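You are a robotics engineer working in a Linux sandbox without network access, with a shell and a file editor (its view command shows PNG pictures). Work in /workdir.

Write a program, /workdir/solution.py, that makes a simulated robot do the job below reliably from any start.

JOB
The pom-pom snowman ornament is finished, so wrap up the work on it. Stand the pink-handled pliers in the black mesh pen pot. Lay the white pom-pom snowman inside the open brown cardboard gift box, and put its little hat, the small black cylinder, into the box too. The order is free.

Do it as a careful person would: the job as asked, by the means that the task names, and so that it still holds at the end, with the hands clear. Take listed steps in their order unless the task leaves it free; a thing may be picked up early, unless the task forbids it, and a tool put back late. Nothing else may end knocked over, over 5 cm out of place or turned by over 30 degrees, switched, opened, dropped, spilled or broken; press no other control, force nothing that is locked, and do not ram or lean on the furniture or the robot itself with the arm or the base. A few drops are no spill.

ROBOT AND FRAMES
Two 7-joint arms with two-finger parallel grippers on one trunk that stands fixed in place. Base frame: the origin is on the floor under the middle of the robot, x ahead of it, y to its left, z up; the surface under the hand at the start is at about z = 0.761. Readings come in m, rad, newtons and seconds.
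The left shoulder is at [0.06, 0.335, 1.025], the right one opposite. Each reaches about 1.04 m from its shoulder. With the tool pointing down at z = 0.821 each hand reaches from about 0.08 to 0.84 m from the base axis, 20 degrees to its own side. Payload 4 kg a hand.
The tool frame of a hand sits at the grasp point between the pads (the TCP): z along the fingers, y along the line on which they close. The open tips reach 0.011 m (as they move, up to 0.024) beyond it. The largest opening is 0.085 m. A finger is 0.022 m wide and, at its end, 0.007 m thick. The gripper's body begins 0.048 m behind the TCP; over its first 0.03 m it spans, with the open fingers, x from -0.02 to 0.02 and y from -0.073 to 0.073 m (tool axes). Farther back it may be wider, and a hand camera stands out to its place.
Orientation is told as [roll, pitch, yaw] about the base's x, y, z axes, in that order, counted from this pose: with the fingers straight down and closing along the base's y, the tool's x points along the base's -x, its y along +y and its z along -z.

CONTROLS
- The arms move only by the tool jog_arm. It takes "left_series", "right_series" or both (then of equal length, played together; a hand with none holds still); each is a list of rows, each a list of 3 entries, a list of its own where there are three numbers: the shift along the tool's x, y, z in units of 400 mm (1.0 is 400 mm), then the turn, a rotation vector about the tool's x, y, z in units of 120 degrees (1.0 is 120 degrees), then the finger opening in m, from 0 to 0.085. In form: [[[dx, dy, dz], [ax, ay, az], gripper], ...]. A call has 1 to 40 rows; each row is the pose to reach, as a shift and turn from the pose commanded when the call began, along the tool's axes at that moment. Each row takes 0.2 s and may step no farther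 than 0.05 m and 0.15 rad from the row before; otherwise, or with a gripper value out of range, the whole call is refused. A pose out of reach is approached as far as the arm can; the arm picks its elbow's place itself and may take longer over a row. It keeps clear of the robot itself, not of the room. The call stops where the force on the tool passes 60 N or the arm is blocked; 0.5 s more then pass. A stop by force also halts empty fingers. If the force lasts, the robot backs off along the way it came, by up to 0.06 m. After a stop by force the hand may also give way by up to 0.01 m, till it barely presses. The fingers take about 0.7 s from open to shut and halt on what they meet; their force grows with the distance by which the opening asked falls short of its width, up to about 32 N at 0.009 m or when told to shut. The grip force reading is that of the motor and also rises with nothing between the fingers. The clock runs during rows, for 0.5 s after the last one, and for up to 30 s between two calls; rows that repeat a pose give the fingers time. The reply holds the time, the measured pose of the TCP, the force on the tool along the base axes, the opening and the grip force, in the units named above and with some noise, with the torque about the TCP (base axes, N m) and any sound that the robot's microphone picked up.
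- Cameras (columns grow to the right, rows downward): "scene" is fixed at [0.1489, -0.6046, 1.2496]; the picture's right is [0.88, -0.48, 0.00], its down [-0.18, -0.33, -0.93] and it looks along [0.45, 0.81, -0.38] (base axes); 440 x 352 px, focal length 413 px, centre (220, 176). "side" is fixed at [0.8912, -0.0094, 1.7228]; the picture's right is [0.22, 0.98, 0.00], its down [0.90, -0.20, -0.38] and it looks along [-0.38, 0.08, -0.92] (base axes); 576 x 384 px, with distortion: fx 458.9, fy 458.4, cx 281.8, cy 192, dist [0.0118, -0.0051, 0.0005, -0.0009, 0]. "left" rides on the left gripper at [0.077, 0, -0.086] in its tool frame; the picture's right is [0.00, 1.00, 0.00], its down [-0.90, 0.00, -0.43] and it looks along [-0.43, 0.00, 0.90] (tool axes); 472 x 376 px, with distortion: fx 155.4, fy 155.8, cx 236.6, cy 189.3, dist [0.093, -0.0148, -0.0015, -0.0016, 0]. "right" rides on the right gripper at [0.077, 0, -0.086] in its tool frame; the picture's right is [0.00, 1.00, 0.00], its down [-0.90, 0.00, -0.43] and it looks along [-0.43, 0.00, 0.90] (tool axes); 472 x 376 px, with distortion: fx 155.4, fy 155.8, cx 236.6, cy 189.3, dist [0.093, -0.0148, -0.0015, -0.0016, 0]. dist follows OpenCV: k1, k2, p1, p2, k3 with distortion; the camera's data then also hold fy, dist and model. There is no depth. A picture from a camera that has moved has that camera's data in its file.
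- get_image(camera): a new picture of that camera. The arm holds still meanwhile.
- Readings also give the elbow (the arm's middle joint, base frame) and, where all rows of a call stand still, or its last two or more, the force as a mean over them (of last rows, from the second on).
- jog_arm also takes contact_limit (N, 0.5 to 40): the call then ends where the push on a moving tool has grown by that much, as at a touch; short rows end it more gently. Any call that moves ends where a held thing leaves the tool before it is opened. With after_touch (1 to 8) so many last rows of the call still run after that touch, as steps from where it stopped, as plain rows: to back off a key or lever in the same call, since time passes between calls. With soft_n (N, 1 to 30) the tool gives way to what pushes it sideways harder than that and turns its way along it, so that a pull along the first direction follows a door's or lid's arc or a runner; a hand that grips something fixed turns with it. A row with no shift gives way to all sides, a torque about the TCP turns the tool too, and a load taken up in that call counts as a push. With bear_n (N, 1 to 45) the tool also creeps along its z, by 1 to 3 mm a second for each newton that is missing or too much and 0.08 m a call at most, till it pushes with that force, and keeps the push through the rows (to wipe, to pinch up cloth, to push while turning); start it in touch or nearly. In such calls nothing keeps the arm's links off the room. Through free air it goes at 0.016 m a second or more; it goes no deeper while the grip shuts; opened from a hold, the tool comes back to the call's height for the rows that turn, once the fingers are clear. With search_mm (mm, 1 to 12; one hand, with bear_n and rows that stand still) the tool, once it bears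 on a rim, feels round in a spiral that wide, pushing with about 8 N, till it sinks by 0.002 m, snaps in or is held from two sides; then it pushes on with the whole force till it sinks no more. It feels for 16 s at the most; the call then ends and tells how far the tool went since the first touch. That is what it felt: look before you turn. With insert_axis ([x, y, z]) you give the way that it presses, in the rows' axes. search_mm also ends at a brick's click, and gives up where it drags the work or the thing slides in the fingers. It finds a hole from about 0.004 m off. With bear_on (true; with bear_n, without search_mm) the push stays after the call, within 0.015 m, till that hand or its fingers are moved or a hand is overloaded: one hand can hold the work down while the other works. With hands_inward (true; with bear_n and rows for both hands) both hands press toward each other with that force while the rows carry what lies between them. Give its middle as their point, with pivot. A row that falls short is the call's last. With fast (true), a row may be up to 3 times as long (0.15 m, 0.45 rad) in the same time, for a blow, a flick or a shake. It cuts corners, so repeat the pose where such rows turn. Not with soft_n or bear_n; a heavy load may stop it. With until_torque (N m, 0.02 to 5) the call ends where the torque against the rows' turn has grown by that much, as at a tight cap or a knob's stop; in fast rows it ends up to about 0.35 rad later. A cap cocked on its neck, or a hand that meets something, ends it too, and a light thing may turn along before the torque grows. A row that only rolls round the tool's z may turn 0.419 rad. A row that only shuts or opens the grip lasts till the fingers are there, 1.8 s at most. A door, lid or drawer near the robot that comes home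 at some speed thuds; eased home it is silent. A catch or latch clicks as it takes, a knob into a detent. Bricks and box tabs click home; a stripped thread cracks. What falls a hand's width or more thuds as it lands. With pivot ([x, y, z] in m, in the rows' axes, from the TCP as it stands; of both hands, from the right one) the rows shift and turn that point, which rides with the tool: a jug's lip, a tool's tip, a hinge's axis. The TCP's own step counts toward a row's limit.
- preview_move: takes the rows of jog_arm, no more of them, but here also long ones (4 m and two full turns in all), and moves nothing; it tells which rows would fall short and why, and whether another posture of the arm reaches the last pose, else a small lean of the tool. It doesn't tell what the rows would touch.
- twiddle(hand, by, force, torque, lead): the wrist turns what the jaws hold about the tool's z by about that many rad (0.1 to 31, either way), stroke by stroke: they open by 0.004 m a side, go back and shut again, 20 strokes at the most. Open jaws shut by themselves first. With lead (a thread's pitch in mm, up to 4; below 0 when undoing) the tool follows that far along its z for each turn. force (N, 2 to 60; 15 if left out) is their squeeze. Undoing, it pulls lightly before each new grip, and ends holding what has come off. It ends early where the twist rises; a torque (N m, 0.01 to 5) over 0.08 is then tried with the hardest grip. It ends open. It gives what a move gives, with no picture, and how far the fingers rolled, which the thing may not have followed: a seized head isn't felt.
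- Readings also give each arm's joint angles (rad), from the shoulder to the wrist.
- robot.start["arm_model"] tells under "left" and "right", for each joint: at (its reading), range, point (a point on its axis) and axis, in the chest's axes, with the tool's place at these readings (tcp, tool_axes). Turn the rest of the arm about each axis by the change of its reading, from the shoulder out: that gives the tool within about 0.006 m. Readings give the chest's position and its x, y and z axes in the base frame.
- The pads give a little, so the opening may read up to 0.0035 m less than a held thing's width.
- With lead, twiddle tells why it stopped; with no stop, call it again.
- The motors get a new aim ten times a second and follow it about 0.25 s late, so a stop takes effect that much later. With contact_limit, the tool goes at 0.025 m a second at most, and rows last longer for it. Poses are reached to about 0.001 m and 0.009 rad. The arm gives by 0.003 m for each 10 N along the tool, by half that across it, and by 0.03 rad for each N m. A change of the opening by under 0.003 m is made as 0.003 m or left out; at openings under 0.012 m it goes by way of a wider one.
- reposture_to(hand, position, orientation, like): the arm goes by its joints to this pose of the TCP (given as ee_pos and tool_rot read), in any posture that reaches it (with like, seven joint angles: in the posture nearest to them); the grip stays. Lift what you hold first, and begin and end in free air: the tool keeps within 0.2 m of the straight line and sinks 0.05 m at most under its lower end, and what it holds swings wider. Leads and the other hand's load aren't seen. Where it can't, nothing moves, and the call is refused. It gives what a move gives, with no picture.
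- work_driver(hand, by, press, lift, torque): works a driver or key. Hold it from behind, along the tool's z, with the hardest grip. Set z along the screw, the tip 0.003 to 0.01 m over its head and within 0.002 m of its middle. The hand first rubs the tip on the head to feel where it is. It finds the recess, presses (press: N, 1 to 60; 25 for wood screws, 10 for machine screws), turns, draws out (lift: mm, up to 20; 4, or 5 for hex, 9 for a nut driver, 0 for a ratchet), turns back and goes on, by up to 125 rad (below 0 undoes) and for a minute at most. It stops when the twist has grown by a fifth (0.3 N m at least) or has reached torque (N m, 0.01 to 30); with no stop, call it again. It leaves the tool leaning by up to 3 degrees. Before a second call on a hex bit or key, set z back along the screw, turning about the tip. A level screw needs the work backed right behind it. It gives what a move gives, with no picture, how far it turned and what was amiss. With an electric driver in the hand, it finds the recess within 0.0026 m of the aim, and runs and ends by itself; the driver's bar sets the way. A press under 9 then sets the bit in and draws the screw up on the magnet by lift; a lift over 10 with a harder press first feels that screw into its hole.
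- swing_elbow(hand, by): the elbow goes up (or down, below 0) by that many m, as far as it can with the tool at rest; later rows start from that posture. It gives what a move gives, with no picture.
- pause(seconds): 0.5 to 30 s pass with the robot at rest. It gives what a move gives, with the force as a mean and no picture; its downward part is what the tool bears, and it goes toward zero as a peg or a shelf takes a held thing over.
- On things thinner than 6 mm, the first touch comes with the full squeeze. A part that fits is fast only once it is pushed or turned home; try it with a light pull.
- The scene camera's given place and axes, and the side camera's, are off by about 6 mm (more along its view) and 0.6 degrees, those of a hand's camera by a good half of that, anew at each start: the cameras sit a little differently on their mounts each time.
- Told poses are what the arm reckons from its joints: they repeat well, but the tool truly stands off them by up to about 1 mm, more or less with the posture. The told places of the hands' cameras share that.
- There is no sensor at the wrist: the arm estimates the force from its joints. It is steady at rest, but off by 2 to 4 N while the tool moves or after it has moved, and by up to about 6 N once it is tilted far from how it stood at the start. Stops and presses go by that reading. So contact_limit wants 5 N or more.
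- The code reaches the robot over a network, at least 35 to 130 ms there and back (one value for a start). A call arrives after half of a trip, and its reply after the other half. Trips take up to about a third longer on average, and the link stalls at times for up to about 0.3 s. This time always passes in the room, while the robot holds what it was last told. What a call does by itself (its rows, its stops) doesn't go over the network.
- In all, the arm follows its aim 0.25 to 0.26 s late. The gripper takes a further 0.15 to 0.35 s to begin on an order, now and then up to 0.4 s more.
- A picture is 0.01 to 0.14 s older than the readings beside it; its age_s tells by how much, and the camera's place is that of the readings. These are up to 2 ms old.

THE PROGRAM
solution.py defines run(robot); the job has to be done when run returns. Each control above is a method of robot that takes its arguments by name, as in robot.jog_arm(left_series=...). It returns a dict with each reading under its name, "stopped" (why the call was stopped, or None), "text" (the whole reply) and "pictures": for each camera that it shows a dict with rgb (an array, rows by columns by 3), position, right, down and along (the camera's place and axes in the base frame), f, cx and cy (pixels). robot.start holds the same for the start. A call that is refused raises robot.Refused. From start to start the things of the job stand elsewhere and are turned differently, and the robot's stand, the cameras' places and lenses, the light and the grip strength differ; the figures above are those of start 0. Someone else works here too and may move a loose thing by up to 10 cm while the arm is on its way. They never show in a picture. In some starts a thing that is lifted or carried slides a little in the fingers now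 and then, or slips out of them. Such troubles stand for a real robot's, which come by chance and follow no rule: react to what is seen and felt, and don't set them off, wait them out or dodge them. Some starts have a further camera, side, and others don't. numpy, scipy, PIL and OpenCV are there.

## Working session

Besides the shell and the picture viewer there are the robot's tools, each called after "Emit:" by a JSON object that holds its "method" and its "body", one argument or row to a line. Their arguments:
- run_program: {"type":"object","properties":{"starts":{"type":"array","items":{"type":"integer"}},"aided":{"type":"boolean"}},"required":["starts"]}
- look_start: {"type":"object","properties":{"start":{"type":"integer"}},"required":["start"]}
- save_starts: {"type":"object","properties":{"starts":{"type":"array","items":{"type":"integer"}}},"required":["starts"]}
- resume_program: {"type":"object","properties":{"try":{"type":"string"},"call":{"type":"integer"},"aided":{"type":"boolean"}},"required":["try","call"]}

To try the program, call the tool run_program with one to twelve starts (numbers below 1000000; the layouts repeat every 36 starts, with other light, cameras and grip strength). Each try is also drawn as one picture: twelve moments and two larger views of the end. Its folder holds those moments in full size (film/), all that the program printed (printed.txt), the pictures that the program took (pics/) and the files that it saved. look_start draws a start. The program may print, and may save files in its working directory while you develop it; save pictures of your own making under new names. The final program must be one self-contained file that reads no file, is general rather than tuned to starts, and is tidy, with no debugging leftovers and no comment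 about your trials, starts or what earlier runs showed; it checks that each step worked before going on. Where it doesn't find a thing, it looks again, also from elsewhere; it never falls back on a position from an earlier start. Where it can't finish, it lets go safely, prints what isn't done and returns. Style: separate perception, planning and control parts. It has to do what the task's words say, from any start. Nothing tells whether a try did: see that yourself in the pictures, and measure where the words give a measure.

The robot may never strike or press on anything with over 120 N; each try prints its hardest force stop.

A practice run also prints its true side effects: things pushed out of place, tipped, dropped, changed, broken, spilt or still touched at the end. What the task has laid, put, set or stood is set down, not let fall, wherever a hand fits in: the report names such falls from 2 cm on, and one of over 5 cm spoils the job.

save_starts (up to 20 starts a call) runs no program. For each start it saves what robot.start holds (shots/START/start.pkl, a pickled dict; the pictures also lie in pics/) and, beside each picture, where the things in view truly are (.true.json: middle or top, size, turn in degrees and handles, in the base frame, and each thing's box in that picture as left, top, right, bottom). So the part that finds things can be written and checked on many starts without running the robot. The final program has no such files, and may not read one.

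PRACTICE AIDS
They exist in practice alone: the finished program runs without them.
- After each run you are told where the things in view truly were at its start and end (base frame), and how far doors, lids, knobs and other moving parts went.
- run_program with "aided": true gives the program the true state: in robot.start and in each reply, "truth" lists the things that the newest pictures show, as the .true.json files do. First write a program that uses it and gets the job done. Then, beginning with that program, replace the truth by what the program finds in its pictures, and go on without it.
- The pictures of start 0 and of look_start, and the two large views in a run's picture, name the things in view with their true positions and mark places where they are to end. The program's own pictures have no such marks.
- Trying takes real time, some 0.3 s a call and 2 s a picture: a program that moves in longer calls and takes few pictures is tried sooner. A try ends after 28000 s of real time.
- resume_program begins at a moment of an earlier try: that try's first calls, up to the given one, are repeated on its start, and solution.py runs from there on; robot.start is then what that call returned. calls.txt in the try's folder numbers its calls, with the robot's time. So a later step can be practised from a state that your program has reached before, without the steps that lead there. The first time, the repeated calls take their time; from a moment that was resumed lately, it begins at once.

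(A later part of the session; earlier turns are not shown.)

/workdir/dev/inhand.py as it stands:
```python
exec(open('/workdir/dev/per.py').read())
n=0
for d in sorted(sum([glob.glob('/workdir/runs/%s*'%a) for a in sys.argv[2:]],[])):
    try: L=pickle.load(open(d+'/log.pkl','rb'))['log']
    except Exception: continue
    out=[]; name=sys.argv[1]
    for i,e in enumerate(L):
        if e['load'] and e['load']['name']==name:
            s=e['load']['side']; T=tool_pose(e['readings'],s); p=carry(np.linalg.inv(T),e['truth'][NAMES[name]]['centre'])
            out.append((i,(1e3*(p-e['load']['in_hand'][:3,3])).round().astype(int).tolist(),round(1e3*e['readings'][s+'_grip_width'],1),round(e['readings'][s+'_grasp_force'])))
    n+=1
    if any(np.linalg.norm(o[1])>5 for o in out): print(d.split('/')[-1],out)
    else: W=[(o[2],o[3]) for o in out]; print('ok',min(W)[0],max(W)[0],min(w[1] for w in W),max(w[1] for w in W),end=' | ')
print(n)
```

```bash
cd /workdir && sed -i 's/^    else: W=.*/    elif out and (min(o[2] for o in out)<23.5 or min(o[3] for o in out)<18): print(d.split("\/")[-1],"w",[o[2:] for o in out])/' dev/inhand.py && python dev/inhand.py hat 029 030 032 035 036 01 | cut -c1-330
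```

```text
010_start34 [(9, [0, 0, -1], 24.5, 44), (10, [0, 0, 6], 24.5, 44), (11, [1, 0, 6], 24.5, 44), (12, [0, 0, 6], 24.5, 44), (13, [0, 0, 6], 24.5, 44), (14, [1, 0, 6], 24.5, 44)]
011_start18 [(14, [-3, 0, 1], 25.0, 28), (20, [6, 0, -22], 24.0, 28), (21, [6, 0, -21], 24.0, 29), (22, [7, 0, -23], 24.0, 29), (23, [7, 0, -22], 24.0, 29), (24, [7, 0, -22], 24.0, 29), (25, [7, 0, -22], 24.0, 28)]
011_start33 [(9, [3, 0, -7], 24.3, 37), (10, [4, 0, -7], 24.3, 37), (11, [4, -1, -7], 24.3, 37), (12, [4, 0, -8], 24.3, 36), (13, [4, -1, -7], 24.3, 37), (14, [4, -1, -8], 24.3, 36)]
015_start17 [(9, [5, 0, 125], 17.2, 2), (10, [5, 0, 125], 17.2, 2), (16, [-7, -1, -4], 24.8, 40), (17, [-7, -1, -3], 24.8, 40), (18, [-7, -1, -3], 24.8, 40), (19, [-6, -1, -3], 24.8, 40), (20, [-6, -1, -3], 24.8, 40), (21, [-7, -1, -3], 24.8, 39)]
015_start20 [(9, [7, 0, -2], 24.3, 40), (10, [8, 1, -1], 24.3, 40), (11, [7, 0, -2], 24.3, 39), (12, [7, 0, -2], 24.3, 40), (13, [7, 1, -2], 24.3, 40), (14, [8, 1, -2], 24.3, 40)]
016_start26 [(9, [-2, 0, -5], 24.5, 39), (10, [-2, 0, -6], 24.5, 39), (11, [-2, 0, -6], 24.5, 39), (12, [-3, 0, -6], 24.5, 39), (13, [-2, 0, -6], 24.5, 38), (14, [-3, 0, -6], 24.5, 39)]
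018_start109 [(9, [2, 0, -40], 23.1, 38), (10, [17, 0, -22], 23.1, 38), (11, [17, 1, -20], 23.1, 38), (12, [17, 1, -21], 23.1, 37), (13, [17, 1, -21], 23.1, 39), (14, [18, 1, -21], 23.1, 38)]
019_start111 [(9, [-4, -1, 0], 24.3, 21), (15, [-8, 0, 0], 22.4, 19), (16, [-8, 0, 1], 22.4, 19), (17, [-8, 0, 1], 22.4, 19), (18, [-8, 0, 1], 22.4, 19), (19, [-7, 0, 1], 22.4, 19), (20, [-9, 0, 0], 22.4, 20)]
029_start194 [(9, [-1, 1, 0], 24.4, 35), (10, [-2, 1, 0], 24.4, 35), (11, [-2, 0, 0], 24.4, 35), (12, [-2, 0, 2], 24.4, 35), (13, [-12, 0, -8], 24.4, 35), (14, [-11, 1, -8], 24.4, 35)]
029_start198 w [(22.0, 29), (22.0, 28), (22.0, 29), (22.0, 29), (22.0, 29), (22.0, 29)]
029_start200 [(9, [-5, 0, -3], 24.4, 39), (10, [-5, 0, -4], 24.4, 38), (11, [-5, 0, -3], 24.4, 39), (12, [-5, 0, -4], 24.4, 39), (13, [-5, 0, -2], 24.4, 38), (14, [-5, 1, -3], 24.4, 39)]
030_start206 [(11, [-2, -1, -4], 24.3, 31), (12, [-2, 0, -6], 24.3, 31), (13, [-3, -1, -2], 24.3, 31), (14, [-2, 0, -4], 24.3, 30), (15, [-2, -1, -4], 24.3, 31), (16, [-2, 0, -4], 24.3, 30)]
032_start217 [(9, [0, 0, 0], 24.3, 42), (10, [1, 0, -4], 24.3, 41), (11, [0, 0, -4], 24.3, 42), (12, [0, 1, -4], 24.3, 42), (13, [1, 0, -8], 24.3, 42), (14, [1, 0, -7], 24.3, 42)]
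035_start253 [(9, [-1, 0, 0], 24.5, 28), (15, [-1, 0, 0], 30.5, 28), (16, [-3, -1, 3], 22.3, 26), (17, [-3, 1, 4], 22.3, 26), (18, [-3, 0, 4], 22.1, 26), (19, [-2, 0, 4], 22.1, 26), (20, [-3, 1, 5], 22.1, 26)]
035_start257 [(9, [1, 1, -1], 24.5, 19), (15, [-3, 0, -3], 24.5, 20), (16, [-4, 0, -2], 24.5, 20), (17, [-4, 1, -3], 24.5, 20), (18, [-4, 0, -3], 24.5, 20), (19, [-4, 0, -3], 24.5, 19), (20, [-4, 0, -2], 24.5, 20)]
036_start262 [(14, [0, 0, -44], 21.6, 18), (15, [-8, 1, -49], 21.6, 13), (16, [-8, -1, -47], 21.6, 12), (17, [-8, 0, -48], 21.6, 12), (18, [-8, 0, -48], 21.6, 12), (19, [-9, 0, -48], 21.6, 12)]
112
```

```bash
cd /workdir && wc -l src/*.py && cat src/23_scene.py
```

```text
   19 src/00_head.py
  251 src/10_geometry.py
  192 src/20_views.py
   91 src/21_calibration.py
  285 src/22_fit.py
  297 src/23_scene.py
  369 src/30_planning.py
  137 src/40_control.py
  305 src/50_job.py
 1946 total


def standing_poses(pot):
    """Ways in which the pliers can stand in the pot, jaws down."""
    toward, spin, foot = combinations(IN_POT[0].headings, np.arange(-60, 91, 30) * DEG, (0.008, -0.010, -0.028)).T
    at_rim = 0.027 - 0.017 * np.abs(np.sin(spin))
    slant = np.arctan2(at_rim - foot, POT_HEIGHT - POT_FLOOR)
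    tips = pot[:3, 3] + POT_FLOOR * UP + foot[:, None] * level(toward)
    return frame(tips, yaw_pitch_roll(toward, np.pi / 2 + slant, spin))


def is_inside(name, pose, container):
    """Whether a thing in this pose is where the job wants it."""
    local = np.linalg.inv(container) @ pose
    if name == "pliers":
        waist = carry(local, [-0.09, 0, 0])
        return np.hypot(*waist[:2]) < POT_RADIUS and waist[2] < POT_HEIGHT + 0.015 and local[2, 0] < -0.7
    centres = carry(local, BALL_CENTRES if name == "snowman" else np.zeros((1, 3)))
    return bool((np.abs(centres) < BOX_SIZE * [0.5, 0.5, 0.9]).all())


@dataclass
class Load:
    """The thing in a hand."""
    name: str
    side: str
    in_hand: np.ndarray     # its pose in the tool frame
    astray: bool = False    # whether the hand's camera last showed that it is not there


class Scene:
    """All that has been seen so far, and where the things of the job are believed to be."""

    MEMORY = 16         # views that a search draws on
    MOVED = 0.008       # a smaller shift is put down to the cameras
    ON_TABLE, ON_TOP = (0.0,), (0.012, 0.030, 0.050, 0.070)     # heights at which things are looked for

    def __init__(self, cameras, models):
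        self.models, self.calibration = models, Calibration(cameras)
        self.tints = {name: [] for name in cameras}
        self.views, self.poses, self.load = [], {}, None
        self.kinds = dict(KINDS)                # the form that each thing is in
        self.since = dict.fromkeys(KINDS, 0)    # first view taken after each thing last moved
        self.first_views = []                   # of the table before anything on it was touched
        self.first_places, self.last_places = {}, {}
        self.cargo = {}                         # of a container that has moved: its old pose and what was in it

    def add(self, pictures, readings):
        """Takes in pictures of one moment; gives their views."""
        views = [View(name, picture, self.calibration.mounts, robot_parts(readings, self.models, name),
                      self.tints[name]) for name, picture in pictures.items()]
        if self.load:
            self._follow_load(views, tool_pose(readings, self.load.side))
        self.calibration.learn(views)
        self.views += views
        return views

    def _follow_load(self, views, tool):
        """Sees how the load sits between the pads, then blanks it out of the views."""
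        load, kind = self.load, KINDS[self.load.name]
        slender = load.name == "pliers"     # a small turn in the hand takes their tip a long way
        for view in (view for view in views if view.name == load.side):
            expected = tool @ load.in_hand
            pose = fit_held(load.name, views, tool, expected)
            matches = agreement(kind, views, pose) > (0.7 if slender else 1) * kind.enough
            load.astray = not matches and (slender or Patch(view, kind, pose).belies(pose))
            if matches and displacement(kind, expected, pose) > (0.5 if slender else 1) * self.MOVED:
                load.in_hand = np.linalg.inv(tool) @ pose
        for view in views:
            parts = [carry(tool @ load.in_hand, part) for parts in kind.layers.values() for part in parts]
            view.clear &= cv2.dilate(view.mask(parts), disc(5)) == 0

    def forget(self, name, keep=0):
        """A thing has moved; only the last few views may still show it."""
        kind = KINDS[name]
        if name in self.poses:
            pose = self.poses.pop(name)
            self.last_places[name] = carry(pose, kind.middle)
            if name not in self.first_places and self._first_agreement(kind, pose) > 1.2 * kind.enough:
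                self.first_places[name] = self.last_places[name]
        self.since[name], self.kinds[name] = len(self.views) - keep, kind

    def take(self, name, side, in_hand):
        self.forget(name)
        self.load = Load(name, side, in_hand)

    def part_with(self, tool):
        """The load has left the hand."""
        self.forget(self.load.name)
        self.last_places[self.load.name], self.load = tool[:3, 3], None

    def _best_views(self, name, pose):
        return best_views(self.views[self.since[name]:], carry(pose, KINDS[name].middle), 8, 0.04)

    def _first_agreement(self, kind, pose):
        return agreement(kind, best_views(self.first_views, carry(pose, kind.middle), 8, 0.04), pose)

    def is_stowed(self, name):
        container = CONTAINERS.get(name)
        return (name in self.poses and container in self.poses
                and is_inside(name, self.poses[name], self.poses[container]))

    def _is_other_thing(self, name, pose, views):
        """Whether a find is better explained by something else that looks alike."""
        if name not in LOOKALIKES:
            return False
        kind, other = KINDS[name], LOOKALIKES[name]
        middle = carry(pose, kind.middle)
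        if "pot" in self.poses and np.linalg.norm((middle - self.poses["pot"][:3, 3])[:2]) < POT_RADIUS + 0.005:
            return True
        if "pliers" in self.poses and np.linalg.norm(middle - carry(self.poses["pliers"], [-0.008, 0, 0])) < 0.015:
            return True
        merit = agreement(kind, views, pose)
        has_moved = np.linalg.norm(middle - self.first_places.get(name, middle)) > np.ptp(kind.points, axis=0).max()
        if has_moved and self._first_agreement(kind, pose) > 0.55 * merit:
            return True     # it has been there all along
        rival = fit(other, views, frame([*middle[:2], TABLE_Z + other.rest]))
        outdone = (np.linalg.norm((rival[:3, 3] - middle)[:2]) < other.points[:, 0].max()
                   and evidence(other, views, rival) > evidence(kind, views, pose))
        if name == "snowman":
            return outdone or not shows_both_balls(views, pose)
        return outdone and not has_moved and agreement(other, views, rival) > merit - 0.12  # shade widens a hat

    def _settle(self, name):
        """Sharpens a find; it lies flat on the table unless views from several sides clearly speak against that."""
        views = self._best_views(name, self.poses[name])
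        kind, pose = fit_form(FORMS[name], self.kinds[name], views, self.poses[name])
        if name == "pliers":
            kind, pose = right_way_round(kind, views, pose)
        if name in CONTAINERS and len(distinct(views, 0.10)) >= 3:
            flat = fit(kind, views, frame([*pose[:2, 3], TABLE_Z + kind.rest], turn(heading(pose[:3, 0]) * UP)))
            loose = fit(kind, views, pose, LOOSE if name == "pliers" else RISE)
            loose = raised(loose, max(TABLE_Z - lowest(loose, kind.points), 0))
            rise = np.max(carry(loose, kind.points)[:, 2] - carry(flat, kind.points)[:, 2])
            flat_evidence, loose_evidence = evidence(kind, views, flat), evidence(kind, views, loose)
            pose = loose if rise > 0.007 and loose_evidence - flat_evidence > 0.1 * abs(loose_evidence) else flat
        self.kinds[name], self.poses[name] = kind, pose

    def _find_in_box(self, name, views):
        kind, box = IN_BOX[name], self.poses["box"]
        views = [view.through(carry(box, BOX_OPENING)) for view in best_views(views, box[:3, 3], 6, 0.04)]
        if not views:
            return None
        poses = [fit(kind, views, guess) for guess in guesses(kind, views, box[2, 3] + BOX_FLOOR, 2)]
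        pose = max(poses, key=lambda pose: evidence(kind, views, pose))
        return pose if agreement(kind, views, pose) > kind.enough and is_inside(name, pose, box) else None

    def _find_in_pot(self, name, views):
        pot = self.poses["pot"]
        views = best_views(views, pot[:3, 3] + POT_HEIGHT * UP, 6, 0.04)
        if not views:
            return None
        over_pot = replace(IN_POT[0], solid=[cylinder(POT_RADIUS, POT_HEIGHT, 0.15)])
        patches = [Patch(view, over_pot, pot) for view in views]
        poses = sorted(standing_poses(pot), key=lambda pose: -sum(patch.score(pose) for patch in patches))
        for guess in poses[:3]:
            kind, pose = fit_form(IN_POT, IN_POT[0], views, guess, LOOSE)
            if agreement(kind, views, pose) > kind.enough and is_inside(name, pose, pot):
                return pose
        return None

    def _find_at(self, name, views, rises):
        """The best find at some heights over the table, as form and pose; an unlikely one needs more witnesses."""
        on_table, last_place = rises == self.ON_TABLE, self.last_places.get(name)
        anchor = self.poses["box"][:3, 3] if last_place is None and "box" in self.poses else last_place
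        free = SLIDE if on_table else RISE if name == "hat" else LOOSE
        best, best_merit = None, KINDS[name].enough
        for form, rise in itertools.product(FORMS[name][::4], rises):
            for guess in guesses(form, views, TABLE_Z + rise, 5 if on_table and form is KINDS[name] else 2):
                near = best_views(views, carry(guess, form.middle), 10, 0.04)
                if not near or agreement(form, near, guess) < 0.3 * form.enough:
                    continue
                kind, pose = fit_form(FORMS[name], form, near, guess, free)
                distance = 0 if anchor is None else np.linalg.norm((carry(pose, kind.middle) - anchor)[:2])
                likely = name == "box" or last_place is not None and distance < 0.18
                merit = agreement(kind, near, pose) - 0.6 * max(distance - 0.35, 0)
                if (merit > best_merit and witnesses(kind, near, pose) >= (3 if not on_table else 1 if likely else 2)
                        and not self._is_other_thing(name, pose, near)):
                    best, best_merit = (kind, pose), merit
        return best

    def search(self, name):
        """Looks for a thing in the views taken since it last moved; tells whether it was found."""
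        views, container = self.views[self.since[name]:], CONTAINERS.get(name)
        if not views:
            return False
        if container in self.poses:
            pose = self._find_in_box(name, views) if container == "box" else self._find_in_pot(name, views)
            if pose is not None:
                self.poses[name] = pose
                return True
        views = views[-self.MEMORY:]
        find = self._find_at(name, views, self.ON_TABLE)
        if find is None and container and len(distinct(views, 0.10)) >= 3:
            find = self._find_at(name, views, self.ON_TOP)
        if find is not None:
            self.kinds[name], self.poses[name] = find
            self._settle(name)
            if name in self.cargo:
                self._bring_along(name, *self.cargo.pop(name))
        return find is not None

    def take_stock(self):
        """Looks for all things in the views of the untouched table, and keeps these views for comparison."""
        self.first_views = list(self.views)
        for name in KINDS:
            self.search(name)

    def _bring_along(self, container, before, contents):
        """A container was found upright in a new place, so what was in it has gone with it."""
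        now = self.poses[container]
        swing = wrap(2 * (heading(now[:3, 0]) - heading(before[:3, 0]))) / 2
        motion = frame(now[:3, 3], turn(swing * UP)) @ frame(-before[:3, 3])
        self.poses.update({name: motion @ pose for name, pose in contents.items()})

    def examine(self, name):
        """Goes over a find again once it has been seen from close by; tells whether it stands."""
        self._settle(name)
        if self._is_other_thing(name, self.poses[name], self._best_views(name, self.poses[name])):
            del self.poses[name]
        return name in self.poses

    def sight(self, name, views):
        """The largest share of a thing's place that any of the views shows in some detail."""
        pose = self.poses[name]
        patches = [Patch(view, self.kinds[name], pose) for view in views]
        return max(patch.judge(pose)[0] * (patch.scale > 250) for patch in patches)

    def confirm(self, name, views):
        """Whether new views show a thing where it was; if so, they sharpen its pose."""
        kind, before = self.kinds[name], self.poses[name]
        merit, now = agreement(kind, views, before), fit(kind, views, before)
        gone = merit < 0.4 * kind.enough and (name in CONTAINERS.values()
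                                              or any(Patch(view, kind, before).belies(before) for view in views))
        if gone or (displacement(kind, before, now) > self.MOVED and agreement(kind, views, now) > merit + 0.15):
            return False
        self.poses[name] = fit(kind, self._best_views(name, before), before)
        return True

    def review(self, views):
        """Checks the known things against new views; gives the names of those that are no longer in place."""
        moved = []
        for name in [name for name in self.poses if not self.is_stowed(name)]:
            if self.sight(name, views) < 0.45 or self.confirm(name, views):
                continue
            contents = {thing: self.poses[thing] for thing, container in CONTAINERS.items()
                        if container == name and self.is_stowed(thing)}
            self.cargo[name] = self.poses[name], contents
            for thing in [name, *contents]:
                self.forget(thing, keep=len(views))
            self.search(name)
            moved.append(name)
        return moved

    def heights(self, grid, without):
        """How high things stand over each cell (0 where nothing does), where thin clutter lies, and bare paper."""
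        views = best_views(self.views, np.r_[grid.xy.mean(axis=(0, 1)), TABLE_Z], 12, 0.12)
        heights, known = np.zeros(grid.shape, np.float32), np.zeros(grid.shape, np.uint8)
        for name, pose in self.poses.items():
            kind = self.kinds[name]
            known |= footprint(grid, carry(pose, np.r_[PLIERS_HEAD, PLIERS_JAWS] if name == "pliers" else kind.points))
            for part in [] if name in without else kind.solid:
                stamp(heights, grid, carry(pose, part))

        def hull(cue, rise, least, thickness=0.0, kind=None):
            filled = np.uint8(consensus(views, cue, grid.plane(TABLE_Z + rise), kind) > least)
            return cv2.morphologyEx(filled, cv2.MORPH_OPEN, disc(thickness / 2 / grid.cell))

        def widened(cells, distance):
            return cv2.dilate(cells, disc(distance / grid.cell))

        for rise in np.arange(0.024, 0.11, 0.012):
            np.maximum(heights, hull("red", rise, 0.7, 0.006) * (TABLE_Z + rise + 0.006), out=heights)
        yarn = hull("woolly", YARN_RADIUS, 0.45, 0.05, YARN) & (widened(known, 0.004) == 0)
        yarn = cv2.morphologyEx(yarn, cv2.MORPH_OPEN, disc(0.025 / grid.cell))
        np.maximum(heights, widened(yarn, 0.006) * (TABLE_Z + 2 * YARN_RADIUS), out=heights)
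        beyond_table = widened(hull("clutter", 0.0, 0.5, 0.10), 0.02)
        box_shadow = hull("brown", 0.006, 0.3) & widened(known, 0.04)
        open_table = (widened(known | box_shadow, 0.005) | beyond_table) == 0
        lumps = hull("clutter", 0.010, 0.75, 0.016) & open_table
        np.maximum(heights, lumps * (TABLE_Z + 0.018), out=heights)
        return heights, hull("clutter", 0.003, 0.35) & open_table, hull("bare", 0.0, 0.6)


def footprint(grid, points):
    cells = (points[:, 1::-1] - grid.low[::-1]) / grid.cell
    mask = np.zeros(grid.shape, np.uint8)
    return cv2.fillConvexPoly(mask, cv2.convexHull(np.int32(np.rint(cells))), 1)


def stamp(heights, grid, part):
    """Raises a height map to the top of a convex part."""
    levels = np.linspace(part[:, 2].mean(), part[:, 2].max(), 6)
    for low, high in zip(np.r_[0, levels[1:]], levels[1:]):
        np.maximum(heights, footprint(grid, part[part[:, 2] >= low]) * np.float32(high), out=heights)
```

```bash
cd /workdir && cat src/50_job.py
```

```text
# ======================================================================================
# The job
# ======================================================================================

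SETBACKS = (Setback, ValueError, LookupError, cv2.error)    # an odd picture can upset the numerics, too


class Job:
    """Stows the things one after the other, checks each step, and begins it anew after a setback."""

    ROUNDS, ATTEMPTS = 2, 8
    MIDDLE = np.array([0.65, 0.10, TABLE_Z])    # of the part of the table that the arms reach

    def __init__(self, robot):
        self.rig = Rig(robot)
        self.scene = Scene(robot.start["pictures"], {side: arm.model for side, arm in self.rig.arms.items()})
        self.scene.add(robot.start["pictures"], robot.start)
        self.arm = self.rig.arms["left"]    # the arm at work
        self.parked = set()
        self.grasp = None                   # how the load was taken
        self.origin = None                  # the tool pose at which it was taken

    # ---- moving about ----

    @property
    def centre(self):
        return self.scene.poses["box"][:3, 3] if "box" in self.scene.poses else self.MIDDLE

    @property
    def headroom(self):
        """The height that a travelling hand keeps above; pliers that stand in the pot tower over the rest."""
        scene = self.scene
        in_hand = scene.load and scene.load.name == "pliers"
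        lying = "pliers" in scene.poses and not scene.is_stowed("pliers")
        return SAFE_Z if in_hand or lying else SAFE_Z + 0.045

    def outline(self, arm):
        """Points of a hand and its load in the tool frame."""
        points, load = hand_points(arm.opening, 0.012), self.scene.load
        if load and load.side == arm.side:
            points = np.r_[points, carry(load.in_hand, KINDS[load.name].points)]
        return points

    def over(self, tool, height=None):
        return over(self.arm.model, tool, self.outline(self.arm), height or self.headroom)

    def rise(self):
        """Lifts the hand at work straight up, clear of everything."""
        goal = self.over(self.arm.pose)
        if goal[2, 3] > self.arm.pose[2, 3] + 0.004:
            self.arm.move(goal, step=0.02)

    def travel(self, goal):
        self.rise()
        self.arm.travel(goal, self.outline(self.arm))

    def park(self, side):
        if side not in self.parked:
            self.arm = self.rig.arms[side]
            self.travel(park_pose(self.arm.model, self.centre))
            self.parked.add(side)

    def use(self, side):
        """Puts one arm to work and parks the other."""
        self.park(next(other for other in SIDES if other != side))
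        self.arm = self.rig.arms[side]
        self.parked.discard(side)

    # ---- looking ----

    def look(self, everywhere=False):
        """Looks with the hand at work, and with the fixed cameras too; gives the things that have moved."""
        cameras = [self.arm.side] + (self.rig.fixed_cameras if everywhere else [])
        views = self.scene.add({camera: self.rig.picture(camera) for camera in cameras}, self.rig.readings)
        return self.scene.review(views)

    def check(self, name=None, everywhere=False):
        """Looks whether a thing is still in its place, and feels whether the load is still in the hand."""
        if name in self.look(everywhere):
            raise Setback(f"the cameras show the {name} out of place")
        load = self.scene.load
        if load and not self.arm.holds(self.grasp.grip.widths):
            raise Setback(f"the fingers no longer hold the {load.name} as they did")

    def sides_near(self, place, distance=0.85):
        distances = {side: np.linalg.norm((place - arm.model.shoulder)[:2]) for side, arm in self.rig.arms.items()}
        return [side for side in SIDES if distances[side] <= max(distance, min(distances.values()))]

    def look_from(self, side, viewpoint, everywhere=False):
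        """Takes a look from a viewpoint, or from as near to it as the hand gets."""
        try:
            self.use(side)
            self.travel(self.over(viewpoint))
        except Setback:
            if self.scene.load:
                raise
        self.look(everywhere)

    def survey(self):
        self.scene.search("box")
        for side in self.sides_near(self.centre):
            first, second = survey_poses(self.scene.models[side], self.centre)
            self.look_from(side, first)
            self.look_from(side, second, everywhere=True)
        self.scene.take_stock()

    def viewpoints(self, name):
        """Ever more places from which to look for a thing, with the hand to use."""
        last_place = self.scene.last_places.get(name, self.centre)
        for place in [last_place] + [self.MIDDLE + [0, y, 0] for y in (0.0, -0.3, 0.3, 0.6)]:
            near = self.sides_near(place, 0.75)
            side = self.arm.side if self.scene.load or self.arm.side in near else near[0]
            model = self.scene.models[side]
            close = list(close_viewpoints(model, place)) if place is last_place else []
            for viewpoint in close + survey_poses(model, place):
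                yield side, viewpoint

    def locate(self, *names):
        """Makes sure that the poses of some things are known."""
        viewpoints = {name: self.viewpoints(name) for name in names}
        while missing := [name for name in names if name not in self.scene.poses and not self.scene.search(name)]:
            side, viewpoint = next(viewpoints[missing[0]], (None, None))
            if side is None:
                raise DeadEnd(f"the {missing[0]} was not found")
            self.look_from(side, viewpoint, everywhere=True)

    # ---- picking up ----

    def fetch(self, name):
        """Takes a thing in a way that suits its container; where there is none, it is moved to a better place."""
        scene, container = self.scene, CONTAINERS[name]
        for other in set(KINDS) - set(scene.poses):
            scene.search(other)
        set_downs = SET_DOWNS[container](scene, name)
        if grasp := plan_grasp(scene, name, SIDES, set_downs):
            return self.pick(name, grasp, set_downs)
        set_downs = TableSetDowns(scene, name)
        if grasp := plan_grasp(scene, name, SIDES, set_downs):
            self.pick(name, grasp, set_downs)
            self.lay_down(set_downs.best(self.arm.model, self.grasp)[1])
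            raise Setback(f"the {name} had to be moved to a better place first")
        raise DeadEnd(f"no way was found to take the {name} to the {container}")

    def pick(self, name, grasp, set_downs):
        scene = self.scene
        self.use(grasp.side)
        arm = self.arm
        arm.opening = grasp.grip.ready
        self.travel(self.over(grasp.tool(scene.poses[name]), SAFE_Z + 0.045))
        self.check(name)
        if not scene.examine(name):
            raise Setback(f"what looked like the {name} from afar is something else")
        grasp = plan_grasp(scene, name, [arm.side], set_downs)
        if grasp is None:
            raise Setback(f"seen from close by, the hand has no room to take the {name}")
        arm.opening = grasp.grip.ready

        def goal():
            return off_the_table(grasp.tool(scene.poses[name]), grasp.grip)

        self.travel(self.over(goal()))
        self.check(name)
        arm.move(raised(goal(), 0.06), step=0.02)
        self.check(name)
        arm.move(raised(goal(), 0.055))
        if arm.feel(goal()) > 0.005:
            raise Setback(f"the hand stopped short on its way down to the {name}")
        self.check(name)
        arm.grip(grasp.grip.shut)
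        if not arm.holds(grasp.grip.widths):
            arm.grip(grasp.grip.ready)
            scene.forget(name)
            raise Setback(f"the fingers did not close on the {name}")
        self.grasp, self.origin = grasp, arm.pose
        scene.take(name, arm.side, grasp.in_hand)
        self.rise()
        self.check()

    # ---- setting down ----

    def choose_set_down(self):
        """The tool pose for letting go, in the container's frame."""
        load = self.scene.load
        container = CONTAINERS[load.name]
        if load.astray:
            raise Setback(f"the hand's camera does not show the {load.name} between the fingers")
        self.locate(container)
        grasp = Grasp(load.side, self.grasp.grip, load.in_hand)
        tool = SET_DOWNS[container](self.scene, load.name).best(self.arm.model, grasp)[1]
        if tool is None:
            raise DeadEnd(f"no way was found to put the {load.name} into the {container}")
        return np.linalg.inv(self.scene.poses[container]) @ tool

    def place(self):
        scene, arm, name = self.scene, self.arm, self.scene.load.name
        container = CONTAINERS[name]
        spot = self.choose_set_down()
        rim = carry(scene.poses[container], KINDS[container].points)[:, 2].max()

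        def goal():
            return scene.poses[container] @ spot

        self.travel(lookout(arm.model, goal(), self.outline(arm), self.headroom + 0.02))
        self.check(container, everywhere=True)
        for _ in range(3):
            spot, in_hand = self.choose_set_down(), scene.load.in_hand
            self.travel(self.over(goal(), max(self.headroom, rim + 0.045)))
            self.check(container, everywhere=container == "pot")
            if scene.load.in_hand is in_hand and not scene.load.astray:
                break
        else:
            raise DeadEnd(f"the {name} kept shifting in the fingers")
        arm.move(self.over(goal(), rim + 0.012), step=0.008)
        self.check(container)
        arm.move(self.over(goal(), rim + 0.010))
        if arm.feel(self.over(goal(), rim - 0.025)) > 0.005:
            raise Setback(f"the hand stopped short at the rim of the {container}")
        self.check(container, everywhere=container == "pot")
        if arm.feel(goal()) > 0.012:
            raise Setback(f"the hand stopped short on its way down into the {container}")
        self.check(container, everywhere=container == "pot")
        self.let_go(self.grasp.grip.release)
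        if container == "pot":
            arm.move(drawn_back(arm.pose), step=0.015)
        else:
            arm.move(raised(arm.pose, 0.04), step=0.004)    # slowly, so that the fingers draw no wool up
        self.rise()
        self.look(everywhere=True)

    def let_go(self, opening):
        self.arm.grip(opening)
        self.scene.part_with(self.arm.pose)

    def lay_down(self, tool):
        """Sets the load down on the table."""
        self.travel(self.over(tool))
        self.arm.move(raised(tool, 0.05), step=0.02)
        self.arm.feel(tool)
        self.let_go(self.grasp.grip.ready)
        self.rise()

    # ---- the whole ----

    def recover(self, give_back):
        """After a setback: gets the hand clear, and puts back a load that it is not sure of."""
        scene = self.scene
        if scene.load and self.arm.is_empty():
            scene.part_with(self.arm.pose)
        self.rise()
        self.look(everywhere=True)
        if scene.load and (give_back or scene.load.astray or self.grasp.grip.makeshift
                           or not self.arm.holds(self.grasp.grip.widths)):
            self.lay_down(self.origin)
            self.look(everywhere=True)

    def is_stowed(self, name):
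        self.locate(CONTAINERS[name], name)
        return self.scene.is_stowed(name)

    def stow(self, name):
        """Gets one thing into its container, unless it is there already."""
        setbacks = []
        while len(setbacks) < self.ATTEMPTS and sum(isinstance(setback, DeadEnd) for setback in setbacks) < 3:
            try:
                if setbacks:
                    again = len(setbacks) > 1 and setbacks[-1].args == setbacks[-2].args
                    self.recover(give_back=again or isinstance(setbacks[-1], DeadEnd))
                if not self.scene.load:
                    if self.is_stowed(name):
                        return
                    self.fetch(name)
                self.place()
                if self.is_stowed(name):
                    return
                raise Setback(f"the {name} did not end up in the {CONTAINERS[name]}")
            except SETBACKS as setback:
                print(f"Setback with the {name}: {setback}.")
                setbacks.append(setback)
        self.clear_hand()

    def clear_hand(self):
        """Leaves the hand empty and clear of everything."""
        for _ in range(3):
            try:
                return self.recover(give_back=True)
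            except SETBACKS as setback:
                print(f"Setback while clearing the hand: {setback}.")

    def run(self):
        try:
            self.survey()
        except SETBACKS as setback:
            print(f"Setback while surveying the table: {setback}.")
        for name in self.ROUNDS * list(CONTAINERS):
            self.stow(name)
        try:
            self.park(self.arm.side)
        except SETBACKS as setback:
            print(f"Setback while withdrawing the hand: {setback}.")
        for name, container in CONTAINERS.items():
            print(f"{'Done' if self.scene.is_stowed(name) else 'Not done'}: the {name} into the {container}.")


def run(robot):
    Job(robot).run()
```

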